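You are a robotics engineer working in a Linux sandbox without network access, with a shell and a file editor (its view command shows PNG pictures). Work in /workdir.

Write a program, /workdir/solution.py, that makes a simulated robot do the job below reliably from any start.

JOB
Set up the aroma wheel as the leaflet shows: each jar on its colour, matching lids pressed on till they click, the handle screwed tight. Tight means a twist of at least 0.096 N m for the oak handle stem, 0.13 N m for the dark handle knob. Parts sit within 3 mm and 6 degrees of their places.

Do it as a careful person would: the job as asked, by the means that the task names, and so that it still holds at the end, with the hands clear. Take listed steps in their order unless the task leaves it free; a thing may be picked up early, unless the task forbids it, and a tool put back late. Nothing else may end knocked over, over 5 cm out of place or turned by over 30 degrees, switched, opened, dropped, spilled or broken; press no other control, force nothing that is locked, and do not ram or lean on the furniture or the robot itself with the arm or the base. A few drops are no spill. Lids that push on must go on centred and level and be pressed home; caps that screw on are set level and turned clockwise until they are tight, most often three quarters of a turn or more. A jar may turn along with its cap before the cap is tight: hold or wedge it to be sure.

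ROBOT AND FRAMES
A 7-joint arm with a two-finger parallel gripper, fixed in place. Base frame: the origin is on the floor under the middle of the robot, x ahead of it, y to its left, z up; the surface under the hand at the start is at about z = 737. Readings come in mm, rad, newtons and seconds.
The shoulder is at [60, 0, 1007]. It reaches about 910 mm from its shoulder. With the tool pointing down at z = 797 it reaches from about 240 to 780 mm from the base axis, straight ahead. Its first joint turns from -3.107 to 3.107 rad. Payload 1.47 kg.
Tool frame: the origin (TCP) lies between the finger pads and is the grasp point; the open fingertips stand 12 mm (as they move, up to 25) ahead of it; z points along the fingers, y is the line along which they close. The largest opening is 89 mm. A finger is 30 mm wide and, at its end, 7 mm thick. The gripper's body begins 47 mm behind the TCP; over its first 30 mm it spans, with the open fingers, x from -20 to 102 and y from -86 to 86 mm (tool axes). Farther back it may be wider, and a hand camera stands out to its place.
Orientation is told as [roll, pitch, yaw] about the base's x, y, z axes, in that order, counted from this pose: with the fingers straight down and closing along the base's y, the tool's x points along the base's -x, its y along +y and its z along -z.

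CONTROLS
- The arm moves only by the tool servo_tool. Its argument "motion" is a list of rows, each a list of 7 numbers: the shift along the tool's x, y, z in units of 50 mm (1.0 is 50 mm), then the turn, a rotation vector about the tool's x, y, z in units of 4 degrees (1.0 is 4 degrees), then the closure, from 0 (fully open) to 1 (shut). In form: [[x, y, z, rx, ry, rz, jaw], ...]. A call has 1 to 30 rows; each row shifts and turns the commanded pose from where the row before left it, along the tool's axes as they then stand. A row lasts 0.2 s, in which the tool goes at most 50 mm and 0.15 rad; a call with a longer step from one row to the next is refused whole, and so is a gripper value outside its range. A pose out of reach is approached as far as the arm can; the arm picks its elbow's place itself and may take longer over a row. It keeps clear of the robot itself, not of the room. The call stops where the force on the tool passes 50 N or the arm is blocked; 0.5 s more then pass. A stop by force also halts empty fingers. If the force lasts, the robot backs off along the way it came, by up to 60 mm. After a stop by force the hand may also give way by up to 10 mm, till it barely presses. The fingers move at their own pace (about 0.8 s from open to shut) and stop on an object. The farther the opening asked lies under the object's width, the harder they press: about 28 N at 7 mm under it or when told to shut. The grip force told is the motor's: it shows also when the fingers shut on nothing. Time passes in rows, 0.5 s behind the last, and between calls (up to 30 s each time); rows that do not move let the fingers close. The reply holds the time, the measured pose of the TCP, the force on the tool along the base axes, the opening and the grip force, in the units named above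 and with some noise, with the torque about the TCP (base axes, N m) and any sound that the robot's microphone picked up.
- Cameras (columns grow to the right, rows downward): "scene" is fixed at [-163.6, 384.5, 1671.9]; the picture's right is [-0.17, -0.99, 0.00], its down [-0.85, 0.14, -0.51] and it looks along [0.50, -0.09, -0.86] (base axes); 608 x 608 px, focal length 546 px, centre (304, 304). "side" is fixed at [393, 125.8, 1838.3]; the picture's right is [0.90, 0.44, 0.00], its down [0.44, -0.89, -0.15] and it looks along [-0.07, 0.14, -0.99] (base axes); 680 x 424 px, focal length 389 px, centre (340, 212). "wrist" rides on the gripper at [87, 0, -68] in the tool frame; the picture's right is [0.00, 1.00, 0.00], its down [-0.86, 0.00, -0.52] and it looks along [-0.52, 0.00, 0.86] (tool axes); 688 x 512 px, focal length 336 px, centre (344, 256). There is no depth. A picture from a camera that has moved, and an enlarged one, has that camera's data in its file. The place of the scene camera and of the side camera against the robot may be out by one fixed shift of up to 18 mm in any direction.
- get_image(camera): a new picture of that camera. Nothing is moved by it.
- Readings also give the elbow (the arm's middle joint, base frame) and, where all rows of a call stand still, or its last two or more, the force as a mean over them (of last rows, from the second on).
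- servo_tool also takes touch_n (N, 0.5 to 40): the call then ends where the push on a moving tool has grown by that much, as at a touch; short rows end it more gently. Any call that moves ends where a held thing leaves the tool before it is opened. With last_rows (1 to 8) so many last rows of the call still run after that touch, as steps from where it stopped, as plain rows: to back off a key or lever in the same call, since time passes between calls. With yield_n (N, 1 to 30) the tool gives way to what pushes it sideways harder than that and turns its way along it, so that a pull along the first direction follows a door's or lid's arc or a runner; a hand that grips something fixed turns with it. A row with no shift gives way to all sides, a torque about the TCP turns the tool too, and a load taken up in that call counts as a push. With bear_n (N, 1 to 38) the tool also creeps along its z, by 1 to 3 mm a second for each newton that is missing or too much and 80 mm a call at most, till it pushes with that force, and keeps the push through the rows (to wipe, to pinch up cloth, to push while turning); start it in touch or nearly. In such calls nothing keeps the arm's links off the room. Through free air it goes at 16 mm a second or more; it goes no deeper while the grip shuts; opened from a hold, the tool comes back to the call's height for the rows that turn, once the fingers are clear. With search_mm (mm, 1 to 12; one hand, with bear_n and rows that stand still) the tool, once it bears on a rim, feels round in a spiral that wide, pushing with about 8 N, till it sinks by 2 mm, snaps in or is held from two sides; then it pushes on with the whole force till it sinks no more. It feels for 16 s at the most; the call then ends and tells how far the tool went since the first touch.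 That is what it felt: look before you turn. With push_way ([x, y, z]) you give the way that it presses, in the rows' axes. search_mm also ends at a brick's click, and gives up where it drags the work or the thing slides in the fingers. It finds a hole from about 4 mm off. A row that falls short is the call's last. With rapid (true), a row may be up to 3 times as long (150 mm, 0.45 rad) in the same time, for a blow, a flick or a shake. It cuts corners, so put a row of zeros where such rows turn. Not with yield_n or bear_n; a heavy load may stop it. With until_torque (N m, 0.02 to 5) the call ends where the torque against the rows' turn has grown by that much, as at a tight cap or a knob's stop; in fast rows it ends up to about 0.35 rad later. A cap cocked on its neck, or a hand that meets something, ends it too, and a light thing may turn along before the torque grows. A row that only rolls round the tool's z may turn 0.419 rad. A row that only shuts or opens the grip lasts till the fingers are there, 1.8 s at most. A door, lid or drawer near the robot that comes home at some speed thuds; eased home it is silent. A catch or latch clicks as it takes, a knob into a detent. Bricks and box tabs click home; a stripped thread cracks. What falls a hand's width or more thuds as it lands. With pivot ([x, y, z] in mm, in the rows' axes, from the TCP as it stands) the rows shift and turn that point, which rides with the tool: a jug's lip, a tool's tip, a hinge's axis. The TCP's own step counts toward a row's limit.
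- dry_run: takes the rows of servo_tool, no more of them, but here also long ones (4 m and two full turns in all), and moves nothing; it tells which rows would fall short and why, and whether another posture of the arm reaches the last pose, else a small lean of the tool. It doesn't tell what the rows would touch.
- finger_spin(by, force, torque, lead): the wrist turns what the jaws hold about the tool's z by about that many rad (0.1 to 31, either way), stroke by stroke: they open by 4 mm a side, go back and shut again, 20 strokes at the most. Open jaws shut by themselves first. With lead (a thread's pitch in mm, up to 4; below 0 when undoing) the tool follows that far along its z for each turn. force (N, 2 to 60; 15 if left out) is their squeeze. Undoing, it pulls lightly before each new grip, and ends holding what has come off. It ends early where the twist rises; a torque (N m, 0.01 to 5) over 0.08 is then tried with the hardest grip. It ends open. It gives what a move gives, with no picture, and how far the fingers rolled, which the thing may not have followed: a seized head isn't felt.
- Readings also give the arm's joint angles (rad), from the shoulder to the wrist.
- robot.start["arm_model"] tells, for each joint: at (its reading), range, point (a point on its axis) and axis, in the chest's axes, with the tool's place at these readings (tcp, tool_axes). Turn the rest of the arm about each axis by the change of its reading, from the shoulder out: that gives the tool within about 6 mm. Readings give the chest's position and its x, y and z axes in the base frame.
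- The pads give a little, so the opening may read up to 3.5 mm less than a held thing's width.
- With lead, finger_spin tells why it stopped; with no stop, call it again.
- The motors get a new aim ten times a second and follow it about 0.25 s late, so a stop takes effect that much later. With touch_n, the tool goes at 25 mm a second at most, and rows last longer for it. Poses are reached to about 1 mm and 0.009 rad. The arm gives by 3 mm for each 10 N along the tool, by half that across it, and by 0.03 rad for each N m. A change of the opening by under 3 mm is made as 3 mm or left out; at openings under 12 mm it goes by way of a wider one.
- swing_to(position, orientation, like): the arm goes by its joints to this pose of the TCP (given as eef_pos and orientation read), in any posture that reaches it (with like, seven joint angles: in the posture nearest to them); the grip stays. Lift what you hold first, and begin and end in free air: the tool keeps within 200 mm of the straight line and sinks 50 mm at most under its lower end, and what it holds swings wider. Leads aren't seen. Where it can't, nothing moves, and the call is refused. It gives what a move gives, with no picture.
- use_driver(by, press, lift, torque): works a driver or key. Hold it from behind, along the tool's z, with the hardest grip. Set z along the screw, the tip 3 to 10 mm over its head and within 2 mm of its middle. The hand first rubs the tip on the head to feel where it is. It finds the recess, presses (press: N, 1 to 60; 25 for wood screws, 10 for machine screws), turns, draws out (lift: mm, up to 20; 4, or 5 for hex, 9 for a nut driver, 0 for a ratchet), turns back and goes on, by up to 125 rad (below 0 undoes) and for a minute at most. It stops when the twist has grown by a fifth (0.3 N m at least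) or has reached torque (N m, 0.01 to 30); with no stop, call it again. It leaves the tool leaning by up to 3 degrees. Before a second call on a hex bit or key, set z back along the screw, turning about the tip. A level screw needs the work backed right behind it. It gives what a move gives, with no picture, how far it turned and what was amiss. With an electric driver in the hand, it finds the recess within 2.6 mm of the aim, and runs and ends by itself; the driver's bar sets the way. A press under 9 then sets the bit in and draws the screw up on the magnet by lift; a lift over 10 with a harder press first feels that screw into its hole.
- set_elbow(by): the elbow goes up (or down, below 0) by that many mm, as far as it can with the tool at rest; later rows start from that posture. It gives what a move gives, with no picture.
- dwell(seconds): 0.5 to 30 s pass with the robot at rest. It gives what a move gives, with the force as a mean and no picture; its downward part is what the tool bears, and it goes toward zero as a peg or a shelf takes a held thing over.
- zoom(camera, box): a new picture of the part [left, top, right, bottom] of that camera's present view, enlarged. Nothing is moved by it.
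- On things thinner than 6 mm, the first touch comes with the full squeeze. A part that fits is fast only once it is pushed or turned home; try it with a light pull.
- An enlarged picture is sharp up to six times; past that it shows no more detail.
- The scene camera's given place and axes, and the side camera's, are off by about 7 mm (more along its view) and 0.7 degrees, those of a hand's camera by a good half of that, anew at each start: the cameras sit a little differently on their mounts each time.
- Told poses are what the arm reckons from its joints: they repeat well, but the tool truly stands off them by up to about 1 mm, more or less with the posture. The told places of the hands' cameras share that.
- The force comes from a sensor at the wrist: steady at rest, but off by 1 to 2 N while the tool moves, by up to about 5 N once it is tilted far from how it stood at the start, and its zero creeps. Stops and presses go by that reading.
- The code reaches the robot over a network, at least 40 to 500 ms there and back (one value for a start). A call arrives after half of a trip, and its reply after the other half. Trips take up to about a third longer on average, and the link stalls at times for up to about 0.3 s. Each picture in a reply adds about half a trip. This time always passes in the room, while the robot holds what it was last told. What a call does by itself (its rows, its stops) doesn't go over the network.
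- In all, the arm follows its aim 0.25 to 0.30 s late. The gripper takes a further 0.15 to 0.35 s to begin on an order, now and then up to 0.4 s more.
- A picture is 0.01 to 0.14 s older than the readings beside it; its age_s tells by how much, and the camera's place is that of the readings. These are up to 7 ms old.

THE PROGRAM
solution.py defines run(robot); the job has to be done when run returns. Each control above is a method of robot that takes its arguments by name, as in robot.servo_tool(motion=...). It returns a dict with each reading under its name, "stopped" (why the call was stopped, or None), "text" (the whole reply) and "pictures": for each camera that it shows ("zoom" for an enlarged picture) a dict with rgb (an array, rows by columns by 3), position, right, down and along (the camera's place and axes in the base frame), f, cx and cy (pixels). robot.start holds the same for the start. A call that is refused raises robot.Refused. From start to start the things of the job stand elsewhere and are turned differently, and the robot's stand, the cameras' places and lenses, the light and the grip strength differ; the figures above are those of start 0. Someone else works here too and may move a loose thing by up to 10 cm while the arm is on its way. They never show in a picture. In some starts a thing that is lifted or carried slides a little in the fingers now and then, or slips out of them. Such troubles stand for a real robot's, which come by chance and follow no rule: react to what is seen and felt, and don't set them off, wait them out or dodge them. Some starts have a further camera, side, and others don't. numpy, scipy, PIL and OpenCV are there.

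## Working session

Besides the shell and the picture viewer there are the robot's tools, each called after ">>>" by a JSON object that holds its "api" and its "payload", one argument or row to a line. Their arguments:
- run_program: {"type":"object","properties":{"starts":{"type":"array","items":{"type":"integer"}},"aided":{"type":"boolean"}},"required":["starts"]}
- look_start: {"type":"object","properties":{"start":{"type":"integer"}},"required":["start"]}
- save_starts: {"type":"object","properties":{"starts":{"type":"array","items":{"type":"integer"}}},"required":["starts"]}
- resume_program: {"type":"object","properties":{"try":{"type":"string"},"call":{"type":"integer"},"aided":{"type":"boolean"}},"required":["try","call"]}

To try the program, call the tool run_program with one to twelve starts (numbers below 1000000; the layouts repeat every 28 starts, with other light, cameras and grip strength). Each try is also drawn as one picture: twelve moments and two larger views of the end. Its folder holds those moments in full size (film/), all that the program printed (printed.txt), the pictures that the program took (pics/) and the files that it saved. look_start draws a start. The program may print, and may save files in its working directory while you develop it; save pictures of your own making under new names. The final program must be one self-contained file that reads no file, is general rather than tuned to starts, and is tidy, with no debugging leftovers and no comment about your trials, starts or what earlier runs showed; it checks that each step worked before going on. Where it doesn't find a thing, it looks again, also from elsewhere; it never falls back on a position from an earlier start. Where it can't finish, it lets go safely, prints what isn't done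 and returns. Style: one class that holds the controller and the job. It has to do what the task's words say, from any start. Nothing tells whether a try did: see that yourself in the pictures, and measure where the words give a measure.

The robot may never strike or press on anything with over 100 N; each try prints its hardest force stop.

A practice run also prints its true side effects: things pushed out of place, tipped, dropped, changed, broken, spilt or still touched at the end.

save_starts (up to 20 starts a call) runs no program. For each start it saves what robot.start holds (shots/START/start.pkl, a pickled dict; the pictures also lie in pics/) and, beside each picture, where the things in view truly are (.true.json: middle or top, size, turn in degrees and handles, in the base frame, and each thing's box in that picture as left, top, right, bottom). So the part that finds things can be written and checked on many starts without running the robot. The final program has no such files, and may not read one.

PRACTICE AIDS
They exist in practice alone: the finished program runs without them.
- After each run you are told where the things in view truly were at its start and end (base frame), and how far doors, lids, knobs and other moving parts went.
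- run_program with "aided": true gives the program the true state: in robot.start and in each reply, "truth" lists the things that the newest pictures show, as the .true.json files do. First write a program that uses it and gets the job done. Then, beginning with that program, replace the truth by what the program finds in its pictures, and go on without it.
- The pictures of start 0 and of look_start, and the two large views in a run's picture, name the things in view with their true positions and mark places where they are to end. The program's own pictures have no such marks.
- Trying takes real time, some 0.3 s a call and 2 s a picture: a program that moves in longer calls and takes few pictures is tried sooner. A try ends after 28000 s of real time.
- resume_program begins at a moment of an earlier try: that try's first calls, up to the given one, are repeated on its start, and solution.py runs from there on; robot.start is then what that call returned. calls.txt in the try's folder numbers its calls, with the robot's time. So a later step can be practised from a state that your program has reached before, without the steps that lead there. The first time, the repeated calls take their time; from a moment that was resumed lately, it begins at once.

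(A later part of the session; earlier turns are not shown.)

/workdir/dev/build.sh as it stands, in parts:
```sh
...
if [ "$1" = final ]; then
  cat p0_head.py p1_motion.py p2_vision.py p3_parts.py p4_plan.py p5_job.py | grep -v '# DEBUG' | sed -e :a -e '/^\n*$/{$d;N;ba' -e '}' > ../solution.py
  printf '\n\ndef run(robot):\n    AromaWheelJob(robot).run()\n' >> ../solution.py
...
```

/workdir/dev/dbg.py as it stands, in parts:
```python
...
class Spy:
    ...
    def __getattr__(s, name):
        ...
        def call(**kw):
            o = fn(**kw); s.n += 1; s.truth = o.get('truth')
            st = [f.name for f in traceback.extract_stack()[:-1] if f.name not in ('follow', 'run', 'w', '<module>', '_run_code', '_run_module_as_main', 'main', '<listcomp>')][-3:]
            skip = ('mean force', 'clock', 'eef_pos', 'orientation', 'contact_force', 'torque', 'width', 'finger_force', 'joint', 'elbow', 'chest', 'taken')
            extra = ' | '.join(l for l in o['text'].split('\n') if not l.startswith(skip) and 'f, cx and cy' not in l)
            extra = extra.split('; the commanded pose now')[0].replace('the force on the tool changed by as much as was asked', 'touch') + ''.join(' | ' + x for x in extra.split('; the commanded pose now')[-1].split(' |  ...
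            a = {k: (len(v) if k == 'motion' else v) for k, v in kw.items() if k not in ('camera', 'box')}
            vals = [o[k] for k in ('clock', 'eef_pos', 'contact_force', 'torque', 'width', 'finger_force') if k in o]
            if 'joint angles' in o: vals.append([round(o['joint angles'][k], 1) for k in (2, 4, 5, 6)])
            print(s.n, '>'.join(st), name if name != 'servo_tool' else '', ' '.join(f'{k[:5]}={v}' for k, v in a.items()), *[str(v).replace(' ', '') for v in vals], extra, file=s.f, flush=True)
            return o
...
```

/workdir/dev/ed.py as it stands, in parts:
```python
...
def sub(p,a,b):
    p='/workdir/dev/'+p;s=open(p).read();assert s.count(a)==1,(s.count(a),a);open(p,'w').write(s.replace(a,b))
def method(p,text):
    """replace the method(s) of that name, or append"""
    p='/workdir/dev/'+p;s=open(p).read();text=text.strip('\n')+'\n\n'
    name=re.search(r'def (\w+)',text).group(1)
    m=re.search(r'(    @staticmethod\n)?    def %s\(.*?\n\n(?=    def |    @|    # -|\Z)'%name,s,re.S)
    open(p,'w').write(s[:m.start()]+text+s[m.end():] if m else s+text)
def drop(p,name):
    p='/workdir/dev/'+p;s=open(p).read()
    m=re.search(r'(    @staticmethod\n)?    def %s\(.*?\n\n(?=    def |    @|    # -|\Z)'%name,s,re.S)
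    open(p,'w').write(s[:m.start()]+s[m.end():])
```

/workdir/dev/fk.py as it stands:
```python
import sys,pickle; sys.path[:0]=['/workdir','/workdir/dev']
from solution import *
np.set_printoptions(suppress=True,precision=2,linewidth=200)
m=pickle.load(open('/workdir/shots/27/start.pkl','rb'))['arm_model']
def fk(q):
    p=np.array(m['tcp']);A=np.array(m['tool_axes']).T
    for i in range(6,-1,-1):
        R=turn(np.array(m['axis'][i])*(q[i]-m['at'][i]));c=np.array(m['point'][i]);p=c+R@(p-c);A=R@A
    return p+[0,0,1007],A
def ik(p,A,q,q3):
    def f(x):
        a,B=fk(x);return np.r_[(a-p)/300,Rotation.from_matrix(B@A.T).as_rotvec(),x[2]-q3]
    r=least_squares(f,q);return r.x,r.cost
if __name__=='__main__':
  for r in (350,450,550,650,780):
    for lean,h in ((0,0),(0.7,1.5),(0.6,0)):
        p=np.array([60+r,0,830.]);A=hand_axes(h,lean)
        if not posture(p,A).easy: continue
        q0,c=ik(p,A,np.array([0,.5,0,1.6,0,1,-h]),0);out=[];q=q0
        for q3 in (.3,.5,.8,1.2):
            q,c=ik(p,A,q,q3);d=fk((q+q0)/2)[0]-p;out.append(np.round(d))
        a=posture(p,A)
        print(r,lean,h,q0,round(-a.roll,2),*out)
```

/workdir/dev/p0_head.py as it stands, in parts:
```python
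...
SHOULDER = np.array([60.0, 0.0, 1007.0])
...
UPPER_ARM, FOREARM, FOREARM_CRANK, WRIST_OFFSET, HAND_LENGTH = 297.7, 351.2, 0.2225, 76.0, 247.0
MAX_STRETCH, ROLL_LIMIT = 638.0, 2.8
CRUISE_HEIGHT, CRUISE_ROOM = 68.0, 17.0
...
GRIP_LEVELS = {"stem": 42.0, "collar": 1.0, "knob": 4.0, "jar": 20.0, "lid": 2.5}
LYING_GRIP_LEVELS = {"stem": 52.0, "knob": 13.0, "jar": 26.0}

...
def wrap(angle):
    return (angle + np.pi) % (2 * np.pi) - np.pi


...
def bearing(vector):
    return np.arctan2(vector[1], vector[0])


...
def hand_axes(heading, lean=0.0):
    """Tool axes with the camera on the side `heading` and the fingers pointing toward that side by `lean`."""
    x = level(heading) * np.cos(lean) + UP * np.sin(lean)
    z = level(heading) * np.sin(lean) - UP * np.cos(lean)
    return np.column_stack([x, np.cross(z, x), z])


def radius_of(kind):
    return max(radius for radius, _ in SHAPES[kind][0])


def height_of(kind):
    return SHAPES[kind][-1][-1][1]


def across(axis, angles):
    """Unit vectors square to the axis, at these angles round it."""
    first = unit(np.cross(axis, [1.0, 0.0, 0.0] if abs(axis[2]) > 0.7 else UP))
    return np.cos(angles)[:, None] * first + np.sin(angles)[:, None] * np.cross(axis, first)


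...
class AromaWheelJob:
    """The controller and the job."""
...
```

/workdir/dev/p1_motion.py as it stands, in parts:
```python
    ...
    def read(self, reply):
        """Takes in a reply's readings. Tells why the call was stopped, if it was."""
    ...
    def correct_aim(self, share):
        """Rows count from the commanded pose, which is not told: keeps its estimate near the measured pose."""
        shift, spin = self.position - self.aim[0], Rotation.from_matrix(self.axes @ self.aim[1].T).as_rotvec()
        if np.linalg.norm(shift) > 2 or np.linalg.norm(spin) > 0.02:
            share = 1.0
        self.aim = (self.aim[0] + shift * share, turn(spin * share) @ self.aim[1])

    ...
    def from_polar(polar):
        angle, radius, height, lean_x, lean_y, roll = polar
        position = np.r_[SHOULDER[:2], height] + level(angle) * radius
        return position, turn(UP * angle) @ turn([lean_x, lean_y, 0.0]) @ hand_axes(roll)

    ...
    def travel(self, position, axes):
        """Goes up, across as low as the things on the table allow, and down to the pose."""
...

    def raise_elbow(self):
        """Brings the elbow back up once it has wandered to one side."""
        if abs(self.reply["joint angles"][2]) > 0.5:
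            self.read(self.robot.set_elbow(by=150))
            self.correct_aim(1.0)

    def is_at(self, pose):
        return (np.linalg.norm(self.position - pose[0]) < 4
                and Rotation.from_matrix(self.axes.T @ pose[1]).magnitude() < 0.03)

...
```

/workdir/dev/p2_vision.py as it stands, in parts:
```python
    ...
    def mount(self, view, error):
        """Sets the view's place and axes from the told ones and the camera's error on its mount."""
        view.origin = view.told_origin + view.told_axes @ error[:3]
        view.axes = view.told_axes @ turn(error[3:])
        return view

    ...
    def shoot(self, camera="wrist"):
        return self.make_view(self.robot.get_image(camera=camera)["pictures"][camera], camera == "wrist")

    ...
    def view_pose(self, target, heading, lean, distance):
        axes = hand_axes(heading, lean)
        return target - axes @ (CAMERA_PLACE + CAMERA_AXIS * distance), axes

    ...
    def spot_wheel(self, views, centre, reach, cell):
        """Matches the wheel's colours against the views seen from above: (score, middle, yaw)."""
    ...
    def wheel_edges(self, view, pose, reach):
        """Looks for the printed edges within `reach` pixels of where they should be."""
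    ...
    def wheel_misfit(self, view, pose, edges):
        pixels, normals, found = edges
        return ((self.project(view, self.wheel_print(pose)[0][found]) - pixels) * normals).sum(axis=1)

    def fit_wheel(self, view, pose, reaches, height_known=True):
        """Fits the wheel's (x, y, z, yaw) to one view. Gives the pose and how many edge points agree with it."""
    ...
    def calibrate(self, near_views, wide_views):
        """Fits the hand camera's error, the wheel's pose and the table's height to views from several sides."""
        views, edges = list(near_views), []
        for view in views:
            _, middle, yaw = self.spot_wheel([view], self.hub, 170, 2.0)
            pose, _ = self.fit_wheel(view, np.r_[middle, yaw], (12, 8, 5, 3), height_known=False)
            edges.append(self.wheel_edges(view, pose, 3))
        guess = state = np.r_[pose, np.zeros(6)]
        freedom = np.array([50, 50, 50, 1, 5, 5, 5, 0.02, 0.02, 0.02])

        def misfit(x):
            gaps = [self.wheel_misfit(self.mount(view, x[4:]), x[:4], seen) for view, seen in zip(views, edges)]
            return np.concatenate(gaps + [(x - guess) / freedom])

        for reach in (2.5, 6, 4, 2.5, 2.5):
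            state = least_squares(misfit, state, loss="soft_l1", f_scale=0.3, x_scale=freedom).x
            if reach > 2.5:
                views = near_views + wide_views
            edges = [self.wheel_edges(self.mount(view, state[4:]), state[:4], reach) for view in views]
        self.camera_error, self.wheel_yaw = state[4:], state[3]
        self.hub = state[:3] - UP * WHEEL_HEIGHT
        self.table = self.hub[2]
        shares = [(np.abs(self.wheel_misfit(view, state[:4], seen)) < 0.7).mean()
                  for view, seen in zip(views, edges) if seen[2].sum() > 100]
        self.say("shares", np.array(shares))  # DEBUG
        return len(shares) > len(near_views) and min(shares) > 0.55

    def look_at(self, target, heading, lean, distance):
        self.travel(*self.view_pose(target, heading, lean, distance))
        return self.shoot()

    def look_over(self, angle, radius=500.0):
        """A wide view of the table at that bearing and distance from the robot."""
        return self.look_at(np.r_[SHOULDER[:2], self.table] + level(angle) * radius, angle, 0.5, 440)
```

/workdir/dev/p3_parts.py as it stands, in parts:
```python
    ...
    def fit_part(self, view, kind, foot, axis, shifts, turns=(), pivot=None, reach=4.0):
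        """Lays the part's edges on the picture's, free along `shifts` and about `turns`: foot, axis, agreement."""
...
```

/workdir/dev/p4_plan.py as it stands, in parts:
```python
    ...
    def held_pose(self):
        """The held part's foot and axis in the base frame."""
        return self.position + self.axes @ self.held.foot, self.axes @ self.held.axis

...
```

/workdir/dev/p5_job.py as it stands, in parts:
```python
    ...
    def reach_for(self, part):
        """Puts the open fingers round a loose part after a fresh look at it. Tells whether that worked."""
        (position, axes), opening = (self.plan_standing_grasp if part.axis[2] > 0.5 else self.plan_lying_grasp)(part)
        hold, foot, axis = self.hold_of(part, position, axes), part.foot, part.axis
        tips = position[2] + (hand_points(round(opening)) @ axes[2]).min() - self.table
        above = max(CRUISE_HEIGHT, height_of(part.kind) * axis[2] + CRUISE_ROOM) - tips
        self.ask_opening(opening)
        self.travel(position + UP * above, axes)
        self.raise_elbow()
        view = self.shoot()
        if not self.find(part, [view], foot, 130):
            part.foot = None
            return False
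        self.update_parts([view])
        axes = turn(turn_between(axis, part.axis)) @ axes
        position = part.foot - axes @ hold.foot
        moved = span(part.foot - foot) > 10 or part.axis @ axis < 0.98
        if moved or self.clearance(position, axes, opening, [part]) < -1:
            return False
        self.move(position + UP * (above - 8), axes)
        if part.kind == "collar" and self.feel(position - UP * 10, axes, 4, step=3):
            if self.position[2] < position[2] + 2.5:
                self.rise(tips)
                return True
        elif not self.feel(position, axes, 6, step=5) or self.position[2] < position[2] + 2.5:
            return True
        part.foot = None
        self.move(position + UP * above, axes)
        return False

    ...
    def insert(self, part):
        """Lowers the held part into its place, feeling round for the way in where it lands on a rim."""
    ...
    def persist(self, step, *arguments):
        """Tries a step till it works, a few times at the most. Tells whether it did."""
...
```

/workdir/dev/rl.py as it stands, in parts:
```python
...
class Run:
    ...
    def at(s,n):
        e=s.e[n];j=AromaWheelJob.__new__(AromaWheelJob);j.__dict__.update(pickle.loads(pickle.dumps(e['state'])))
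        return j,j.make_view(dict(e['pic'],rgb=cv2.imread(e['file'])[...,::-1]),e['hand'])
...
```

```bash
cd /workdir/dev; cp -r /workdir/dev /workdir/dev_bak012 2>/dev/null; python3 - <<'E'
from ed import *
sub('p0_head.py','LYING_GRIP_LEVELS = {"stem": 52.0, "knob": 13.0, "jar": 26.0}','LYING_GRIP_LEVELS = {"stem": 52.0, "collar": 4.5, "knob": 13.0, "jar": 26.0, "lid": 8.0}')
sub('p0_head.py','''def across(axis, angles):''','''def breadth(kind, axis, direction):
    """How broad a part with that axis is along the direction."""
    return 2 * radius_of(kind) * np.linalg.norm(np.cross(axis, direction)) + height_of(kind) * abs(axis @ direction)


def middle_of(kind, foot, axis):
    return foot + axis * height_of(kind) / 2


def stands(axis):
    """Whether a part with that axis stands on one of its ends."""
    return abs(axis[2]) > 0.97


def across(axis, angles):''')
drop('p1_motion.py','raise_elbow')
sub('p1_motion.py','''    def is_at(self, pose):''','''    def rest_pose(self):
        """A pose high over the table's near side, at the hand's present bearing."""
        return self.from_polar([bearing(self.position - SHOULDER), 430.0, self.table + 330, 0.0, 0.0, 0.0])

    def straighten_arm(self):
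        """Brings the elbow back into the arm's upright plane once it has wandered to one side."""
        if abs(self.reply["joint angles"][2]) > 0.4:
            position, axes = self.rest_pose()
            if self.position[2] < self.table + 200:
                self.travel(position, axes)
            angle = float(bearing(position - SHOULDER))
            self.read(self.robot.swing_to(position=position.tolist(), orientation=[0.0, 0.0, wrap(angle + np.pi)],
                                          like=[angle, *REST_JOINTS]))
            self.correct_aim(1.0)

    def is_at(self, pose):''')
sub('p0_head.py','MAX_STRETCH, ROLL_LIMIT','REST_JOINTS = (-0.17, 0.0, 1.95, 0.0, 1.36, 0.0)\nMAX_STRETCH, ROLL_LIMIT')
method('p2_vision.py','''
    def look_at(self, target, heading, lean, distance):
        self.straighten_arm()
        self.travel(*self.view_pose(target, heading, lean, distance))
        return self.shoot()
''')
sub('p2_vision.py','min(shares) > 0.55','min(shares) > 0.4')
sub('dbg.py',"for k in (2, 4, 5, 6)]","for k in (0, 2, 4, 5, 6)]")
sub('dbg.py',"if k not in ('camera', 'box')","if k not in ('camera', 'box', 'position', 'orientation', 'like')")
sub('p5_job.py',"        self.raise_elbow()\n","")
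E
cat > x2.py <<'E'

def _run(self):
    self.persist(self.survey)
AromaWheelJob.run=_run
E
./build.sh x2.py; python3 - <<'E'
import sys; sys.path.insert(0,'/workdir/dev')
from fk import *
print(ik(np.array([490,0,1067.]),hand_axes(0),np.array([0,0,0,2,0,1.3,0]),0))
E
```

```text
(array([ 0.  , -0.17, -0.  ,  1.93, -0.  ,  1.37,  0.  ]), np.float64(9.208580401665239e-29))
```

>>> {"api": "run_program", "payload": {
  "starts": [4,7,16,26],
  "aided": true
}}

```text
start 4: the program ran to its end; ended at 56 s after 29 calls; force stops 0; side effects: none; picture: runs/013_start4/film.png
truly, at the start (base frame, mm): aroma wheel middle [478.0, 287.0, 767.0], turned -49.0 degrees; lemon aroma jar middle [202.0, 449.0, 774.0], turned -1.0 degrees; apple aroma jar middle [309.0, 356.0, 774.0], turned -156.0 degrees; peach aroma jar middle [363.0, 624.0, 774.0], turned -135.0 degrees; rose aroma jar middle [296.0, 572.0, 774.0], turned 98.0 degrees; cherry aroma jar middle [418.0, 101.0, 774.0], turned -18.0 degrees; plum aroma jar middle [471.0, 495.0, 774.0], turned -120.0 degrees; violet aroma jar middle [345.0, 446.0, 774.0], turned 161.0 degrees; vanilla aroma jar middle [191.0, 526.0, 774.0], turned 62.0 degrees; brass collar middle [640.0, 25.0, 753.0], turned 48.0 degrees; yellow jar lid middle [537.0, -10.0, 757.0], turned 45.0 degrees; green jar lid middle [837.0, 231.0, 757.0], turned 167.0 degrees; orange jar lid middle [790.0, 176.0, 757.0], turned -166.0 degrees; pink jar lid middle [709.0, 218.0, 757.0], turned 53.0 degrees; red jar lid middle [634.0, 218.0, 757.0], turned 51.0 degrees; purple jar lid middle [596.0, -86.0, 757.0], turned -91.0 degrees
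truly, at the end (base frame, mm): aroma wheel middle [478.0, 287.0, 767.0], turned -49.0 degrees; lemon aroma jar middle [202.0, 449.0, 774.0], turned -1.0 degrees; apple aroma jar middle [309.0, 356.0, 774.0], turned -156.0 degrees; peach aroma jar middle [363.0, 624.0, 774.0], turned -135.0 degrees; rose aroma jar middle [296.0, 572.0, 774.0], turned 98.0 degrees; cherry aroma jar middle [418.0, 101.0, 774.0], turned -18.0 degrees; plum aroma jar middle [471.0, 495.0, 774.0], turned -120.0 degrees; violet aroma jar middle [345.0, 446.0, 774.0], turned 161.0 degrees; vanilla aroma jar middle [191.0, 526.0, 774.0], turned 62.0 degrees; brass collar middle [640.0, 25.0, 753.0], turned 48.0 degrees; yellow jar lid middle [537.0, -10.0, 757.0], turned 45.0 degrees; green jar lid middle [837.0, 231.0, 757.0], turned 167.0 degrees; orange jar lid middle [790.0, 176.0, 757.0], turned -166.0 degrees; pink jar lid middle [709.0, 218.0, 757.0], turned 53.0 degrees; red jar lid middle [634.0, 218.0, 757.0], turned 51.0 degrees; purple jar lid middle [596.0, -86.0, 757.0], turned -91.0 degrees
29  real s 91

start 7: the program ran to its end; ended at 56 s after 29 calls; force stops 0; side effects: none; picture: runs/013_start7/film.png
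truly, at the start (base frame, mm): aroma wheel middle [524.0, 86.0, 756.0], turned -84.0 degrees; lemon aroma jar middle [569.0, 247.0, 763.0], turned 24.0 degrees; apple aroma jar middle [605.0, 389.0, 763.0], turned -51.0 degrees; peach aroma jar middle [343.0, 68.0, 763.0], turned 170.0 degrees; rose aroma jar middle [386.0, 362.0, 763.0], turned -31.0 degrees; cherry aroma jar middle [391.0, 254.0, 763.0], turned -54.0 degrees; plum aroma jar middle [628.0, 307.0, 763.0], turned 46.0 degrees; violet aroma jar middle [538.0, 433.0, 763.0], turned 174.0 degrees; vanilla aroma jar middle [334.0, 422.0, 763.0], turned 151.0 degrees; brass collar middle [527.0, -186.0, 742.0], turned 31.0 degrees; yellow jar lid middle [453.0, -267.0, 746.0], turned 15.0 degrees; green jar lid middle [607.0, -145.0, 746.0], turned -116.0 degrees; orange jar lid middle [636.0, -325.0, 746.0], turned -34.0 degrees; pink jar lid middle [623.0, -241.0, 746.0], turned 126.0 degrees; red jar lid middle [369.0, -93.0, 746.0], turned -87.0 degrees; purple jar lid middle [412.0, -198.0, 746.0], turned 172.0 degrees
truly, at the end (base frame, mm): aroma wheel middle [524.0, 86.0, 756.0], turned -84.0 degrees; lemon aroma jar middle [569.0, 247.0, 763.0], turned 24.0 degrees; apple aroma jar middle [605.0, 389.0, 763.0], turned -51.0 degrees; peach aroma jar middle [343.0, 68.0, 763.0], turned 170.0 degrees; rose aroma jar middle [386.0, 362.0, 763.0], turned -31.0 degrees; cherry aroma jar middle [391.0, 254.0, 763.0], turned -54.0 degrees; plum aroma jar middle [628.0, 307.0, 763.0], turned 46.0 degrees; violet aroma jar middle [538.0, 433.0, 763.0], turned 174.0 degrees; vanilla aroma jar middle [334.0, 422.0, 763.0], turned 151.0 degrees; brass collar middle [527.0, -186.0, 742.0], turned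 31.0 degrees; yellow jar lid middle [453.0, -267.0, 746.0], turned 15.0 degrees; green jar lid middle [607.0, -145.0, 746.0], turned -116.0 degrees; orange jar lid middle [636.0, -325.0, 746.0], turned -34.0 degrees; pink jar lid middle [623.0, -241.0, 746.0], turned 126.0 degrees; red jar lid middle [369.0, -93.0, 746.0], turned -87.0 degrees; purple jar lid middle [412.0, -198.0, 746.0], turned 172.0 degrees
29  real s 135

start 16: the program ran to its end; ended at 60 s after 31 calls; force stops 0; side effects: none; picture: runs/013_start16/film.png
truly, at the start (base frame, mm): aroma wheel middle [623.0, -47.0, 752.0], turned 87.0 degrees; lemon aroma jar middle [500.0, 139.0, 759.0], turned 84.0 degrees; apple aroma jar middle [666.0, 151.0, 759.0], turned 0.0 degrees; peach aroma jar middle [473.0, 228.0, 759.0], turned 176.0 degrees; rose aroma jar middle [625.0, 345.0, 759.0], turned 84.0 degrees; cherry aroma jar middle [604.0, 145.0, 759.0], turned -44.0 degrees; plum aroma jar middle [598.0, 256.0, 759.0], turned -116.0 degrees; violet aroma jar middle [444.0, 40.0, 759.0], turned 10.0 degrees; vanilla aroma jar middle [708.0, 248.0, 759.0], turned 130.0 degrees; brass collar middle [534.0, -281.0, 738.0], turned -14.0 degrees; yellow jar lid middle [724.0, -339.0, 742.0], turned 44.0 degrees; green jar lid middle [454.0, -425.0, 742.0], turned -18.0 degrees; orange jar lid middle [625.0, -357.0, 742.0], turned -33.0 degrees; pink jar lid middle [563.0, -452.0, 742.0], turned -20.0 degrees; red jar lid middle [420.0, -248.0, 742.0], turned -6.0 degrees; purple jar lid middle [427.0, -362.0, 742.0], turned 160.0 degrees
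truly, at the end (base frame, mm): aroma wheel middle [623.0, -47.0, 752.0], turned 87.0 degrees; lemon aroma jar middle [500.0, 139.0, 759.0], turned 84.0 degrees; apple aroma jar middle [666.0, 151.0, 759.0], turned 0.0 degrees; peach aroma jar middle [473.0, 228.0, 759.0], turned 176.0 degrees; rose aroma jar middle [625.0, 345.0, 759.0], turned 84.0 degrees; cherry aroma jar middle [604.0, 145.0, 759.0], turned -44.0 degrees; plum aroma jar middle [598.0, 256.0, 759.0], turned -116.0 degrees; violet aroma jar middle [444.0, 40.0, 759.0], turned 10.0 degrees; vanilla aroma jar middle [708.0, 248.0, 759.0], turned 130.0 degrees; brass collar middle [534.0, -281.0, 738.0], turned -14.0 degrees; yellow jar lid middle [724.0, -339.0, 742.0], turned 44.0 degrees; green jar lid middle [454.0, -425.0, 742.0], turned -18.0 degrees; orange jar lid middle [625.0, -357.0, 742.0], turned -33.0 degrees; pink jar lid middle [563.0, -452.0, 742.0], turned -20.0 degrees; red jar lid middle [420.0, -248.0, 742.0], turned -6.0 degrees; purple jar lid middle [427.0, -362.0, 742.0], turned 160.0 degrees
31  real s 91

start 26: the program ran to its end; ended at 60 s after 28 calls; force stops 0; side effects: none; picture: runs/013_start26/film.png
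truly, at the start (base frame, mm): aroma wheel middle [436.0, 342.0, 761.0], turned -43.0 degrees; lemon aroma jar middle [397.0, 575.0, 768.0], turned 17.0 degrees; apple aroma jar middle [120.0, 611.0, 768.0], turned 101.0 degrees; peach aroma jar middle [92.0, 512.0, 768.0], turned 146.0 degrees; rose aroma jar middle [205.0, 507.0, 768.0], turned 17.0 degrees; cherry aroma jar middle [177.0, 652.0, 768.0], turned -124.0 degrees; plum aroma jar middle [307.0, 444.0, 768.0], turned 30.0 degrees; violet aroma jar middle [301.0, 514.0, 768.0], turned -128.0 degrees; vanilla aroma jar middle [214.0, 309.0, 768.0], turned 152.0 degrees; brass collar middle [403.0, 125.0, 747.0], turned -2.0 degrees; yellow jar lid middle [733.0, -23.0, 751.0], turned 158.0 degrees; green jar lid middle [551.0, 173.0, 751.0], turned -62.0 degrees; orange jar lid middle [293.0, 229.0, 751.0], turned 129.0 degrees; pink jar lid middle [668.0, 232.0, 751.0], turned -163.0 degrees; red jar lid middle [557.0, 449.0, 751.0], turned -134.0 degrees; purple jar lid middle [675.0, 79.0, 751.0], turned 150.0 degrees
truly, at the end (base frame, mm): aroma wheel middle [436.0, 342.0, 761.0], turned -43.0 degrees; lemon aroma jar middle [397.0, 575.0, 768.0], turned 17.0 degrees; apple aroma jar middle [120.0, 611.0, 768.0], turned 101.0 degrees; peach aroma jar middle [92.0, 512.0, 768.0], turned 146.0 degrees; rose aroma jar middle [205.0, 507.0, 768.0], turned 17.0 degrees; cherry aroma jar middle [177.0, 652.0, 768.0], turned -124.0 degrees; plum aroma jar middle [307.0, 444.0, 768.0], turned 30.0 degrees; violet aroma jar middle [301.0, 514.0, 768.0], turned -128.0 degrees; vanilla aroma jar middle [214.0, 309.0, 768.0], turned 152.0 degrees; brass collar middle [403.0, 125.0, 747.0], turned -2.0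 degrees; yellow jar lid middle [733.0, -23.0, 751.0], turned 158.0 degrees; green jar lid middle [551.0, 173.0, 751.0], turned -62.0 degrees; orange jar lid middle [293.0, 229.0, 751.0], turned 129.0 degrees; pink jar lid middle [668.0, 232.0, 751.0], turned -163.0 degrees; red jar lid middle [557.0, 449.0, 751.0], turned -134.0 degrees; purple jar lid middle [675.0, 79.0, 751.0], turned 150.0 degrees
28  real s 90
```

```bash
cd /workdir; grep -h "shares\|calib\|False" runs/013_*/trace.txt; grep -v "get_image\|#" runs/013_start16/trace.txt | awk '{print $1,$3,$4,$5,$10,$11,$12,$13,$14}'
```

```text
  # shares [0.98 0.99 0.99 0.98 0.89 0.95 0.95 0.94 0.94 0.87 0.96 0.94]
  # calib True [623.13 -46.22 733.31] 87.4 [-0.05 -1.88 -0.7 ] [ 5.53  0.36 -3.83]
  # shares [0.97 1.   0.99 0.98 0.9  0.9  0.95 0.92 0.55 0.94 0.94 0.92]
  # calib True [435.53 342.15 743.05] 316.7 [ 5.08 -2.71  2.35] [-0.   -0.46  2.09]
  # shares [0.95 0.58 0.94 0.94 0.65 0.76 0.89 0.78 0.76 0.83 0.88 0.83]
  # calib True [478.01 287.52 747.7 ] 310.7 [-0.47 -1.17 -2.71] [ 8.84  1.99 -6.01]
  # find red jar False 0.54 0.61 None 
  # shares [0.98 0.94 0.96 0.99 0.91 0.94 0.97 0.96 0.95 0.95 0.98 0.94]
  # calib True [524.5   85.98 738.18] 275.6 [-4.34  4.49 -2.2 ] [-0.42 -6.21 -3.84]
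  # find red jar False 0.86 0.54 None 
  # find orange jar False 0.77 0.51 None 
  # find dark knob False 0.48 0.44 None 
  # find dark knob False 0.48 0.44 None 
1 swing_to 4.1 [477.0,-104.7,1066.8] [-0.3,0.0,0.0,1.4,-0.0]    
2 motio=20 8.8 [632.5,-25.2,985.3] [-0.2,0.1,0.3,1.2,-1.7]    
4 motio=7 11.6 [625.6,-13.7,888.2] [-0.1,0.1,-0.0,1.0,-1.5]    
6 motio=13 15.2 [608.8,-61.2,891.4] [-0.3,0.1,0.5,0.7,-1.3]    
8 motio=12 18.6 [658.3,-50.9,888.3] [0.0,-0.2,0.1,1.0,-0.1]    
10 motio=18 23.2 [620.3,-82.2,888.7] [0.2,-0.4,0.2,1.0,1.4]    
12 motio=18 27.8 [485.6,-61.9,1066.6] [0.2,-0.3,-0.1,1.4,0.1]    
13 swing_to 29.2 [485.6,-61.8,1066.7] [-0.1,-0.0,-0.0,1.4,0.0]    
14 motio=16 33.2 [429.7,-453.2,1074.8] [-0.5,-0.4,-0.0,0.7,0.0]    
16 swing_to 35.1 [331.4,-333.0,1066.8] [-0.9,-0.0,-0.0,1.4,0.0]    
17 motio=12 38.2 [578.5,-272.1,1075.5] [-0.6,0.1,0.0,0.7,0.0]    
19 motio=10 41.2 [643.5,-49.6,1075.9] [-0.4,0.3,-0.0,0.7,0.0]    
21 motio=10 44.3 [616.0,181.7,1075.8] [-0.2,0.5,0.0,0.7,-0.0]    
23 swing_to 46.2 [468.3,133.7,1066.6] [0.3,0.0,0.0,1.4,-0.0]    
24 motio=12 49.4 [503.5,384.3,1073.7] [0.5,0.2,-0.0,0.7,0.0]    
26 motio=10 52.4 [421.8,204.2,1074.7] [0.4,0.1,0.1,0.8,-0.1]    
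28 motio=12 55.8 [473.6,-35.7,1075.9] [0.0,-0.1,-0.1,0.8,0.1]    
30 motio=12 59.2 [380.5,-262.3,1075.8] [-0.3,-0.3,-0.3,0.8,0.2]    
```

```bash
cd /workdir; cat > /tmp/c.py <<'E'
import sys; sys.path[:0]=['/workdir/dev']
from rl import *
for s in (4,16):
  R=Run('013_start%d'%s); L={int(l.split()[0]):l.split() for l in open(R.d+'/trace.txt') if l[0]!=' '}
  for n in sorted(R.e)[1:7]:
    j,v=R.at(n)
    _,m,y=j.spot_wheel([v],j.hub,170,2.0)
    pose,ag=j.fit_wheel(v,np.r_[m,y],(12,8,5,3,2.5),height_known=False)
    ed=j.wheel_edges(v,pose,2.5); r=j.wheel_misfit(v,pose,ed)
    pic=R.e[n]['pic']
    print(s,n,pose,ag,len(r),round(np.median(np.abs(r)),2),round(np.median(r),2),pic.get('age_s'),pic['f'],j.axes.T@(v.told_origin-j.position))
E
python3 /tmp/c.py; head -4 runs/013_start4/calls.txt
```

```text
4 5 [480.33 284.2  766.25   5.42] 354 391 0.27 -0.02 0.02 336.1 [ 86.68  -0.2  -67.63]
4 7 [478.06 284.02 765.07   5.42] 350 382 0.26 0.02 0.026 336.1 [ 87.18   0.08 -68.46]
4 9 [474.45 285.37 766.35   5.42] 351 387 0.23 -0.08 0.032 336.1 [ 87.06   0.16 -68.5 ]
4 11 [475.96 290.98 766.31   5.42] 322 381 0.27 0.0 0.041 336.1 [ 86.71  -0.29 -68.39]
4 13 [477.01 286.55 769.62   5.42] 127 148 0.27 0.03 0.026 336.1 [ 86.78  -0.36 -68.32]
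4 16 [474.28 287.06 767.05   5.42] 248 294 0.34 -0.12 0.037 336.1 [ 86.42   0.34 -68.47]
16 5 [623.01 -49.45 753.15   1.52] 394 397 0.21 -0.04 0.101 336.1 [ 86.73  -0.16 -68.64]
16 7 [620.39 -48.4  751.98   1.52] 388 388 0.2 -0.06 0.084 336.1 [ 86.74  -0.47 -68.37]
16 9 [619.97 -45.92 753.34   1.52] 390 395 0.2 -0.06 0.103 336.1 [ 86.74  -0.36 -68.44]
16 11 [623.41 -43.03 753.19   1.52] 393 399 0.22 -0.05 0.093 336.1 [ 87.04  -0.15 -68.2 ]
16 15 [622.75 -43.48 753.14   1.52] 185 203 0.2 -0.07 0.108 336.1 [ 86.86  -0.32 -68.15]
16 18 [620.21 -43.86 752.13   1.52] 366 383 0.19 -0.11 0.078 336.1 [ 86.51   0.31 -68.46]
1 4.2 s swing_to
2 9.2 s servo_tool
3 9.4 s get_image
4 11.9 s servo_tool
```

```bash
cd /workdir; grep calib runs/012_start4/trace.txt; cat > /tmp/c.py <<'E'
import sys; sys.path[:0]=['/workdir/dev']
from rl import *
R=Run('012_start4')
for n in (135,152,169):
    j,v=R.at(n); v.clear[:]=1; f,a=j.held_pose()
    for ce,tb in ((j.camera_error,j.table),(np.array([-0.47,-1.17,-2.71,8.84e-3,1.99e-3,-6.01e-3]),747.7),(np.array([-0.47,-1.17,-2.71,8.84e-3,1.99e-3,-6.01e-3]),749)):
        j.mount(v,ce); f2,_,sc=j.fit_part(v,'knob',np.r_[f[:2],tb],a,np.eye(3)[:2],reach=4); print(n,tb,j.axes.T@(f2-j.position),round(sc,2))
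E
python3 /tmp/c.py; python3 dev/rl.py 013_start4 2 700 5 13
```

```text
  # calib False [478.69 287.85 746.26] 310.7 [-0.03 -2.08 -1.31] [ 8.98  0.38 -4.78]
  # calib True [478.   287.15 748.01] 310.7 [ 0.09 -1.2  -2.34] [10.44  0.46 -5.  ]
135 748.0075308111657 [ 0.63  0.55 27.29] 0.7
135 747.7 [-0.2   0.25 27.6 ] 0.78
135 749 [ 2.69  0.46 26.29] 0.53
152 748.0075308111657 [ 0.17  0.47 28.49] 0.62
152 747.7 [-0.41  0.12 28.8 ] 0.76
152 749 [ 0.54  0.54 27.5 ] 0.5
169 748.0075308111657 [ 0.17  0.76 28.79] 0.57
169 747.7 [-0.52  0.39 29.1 ] 0.73
169 749 [ 2.21  0.72 27.79] 0.52
```

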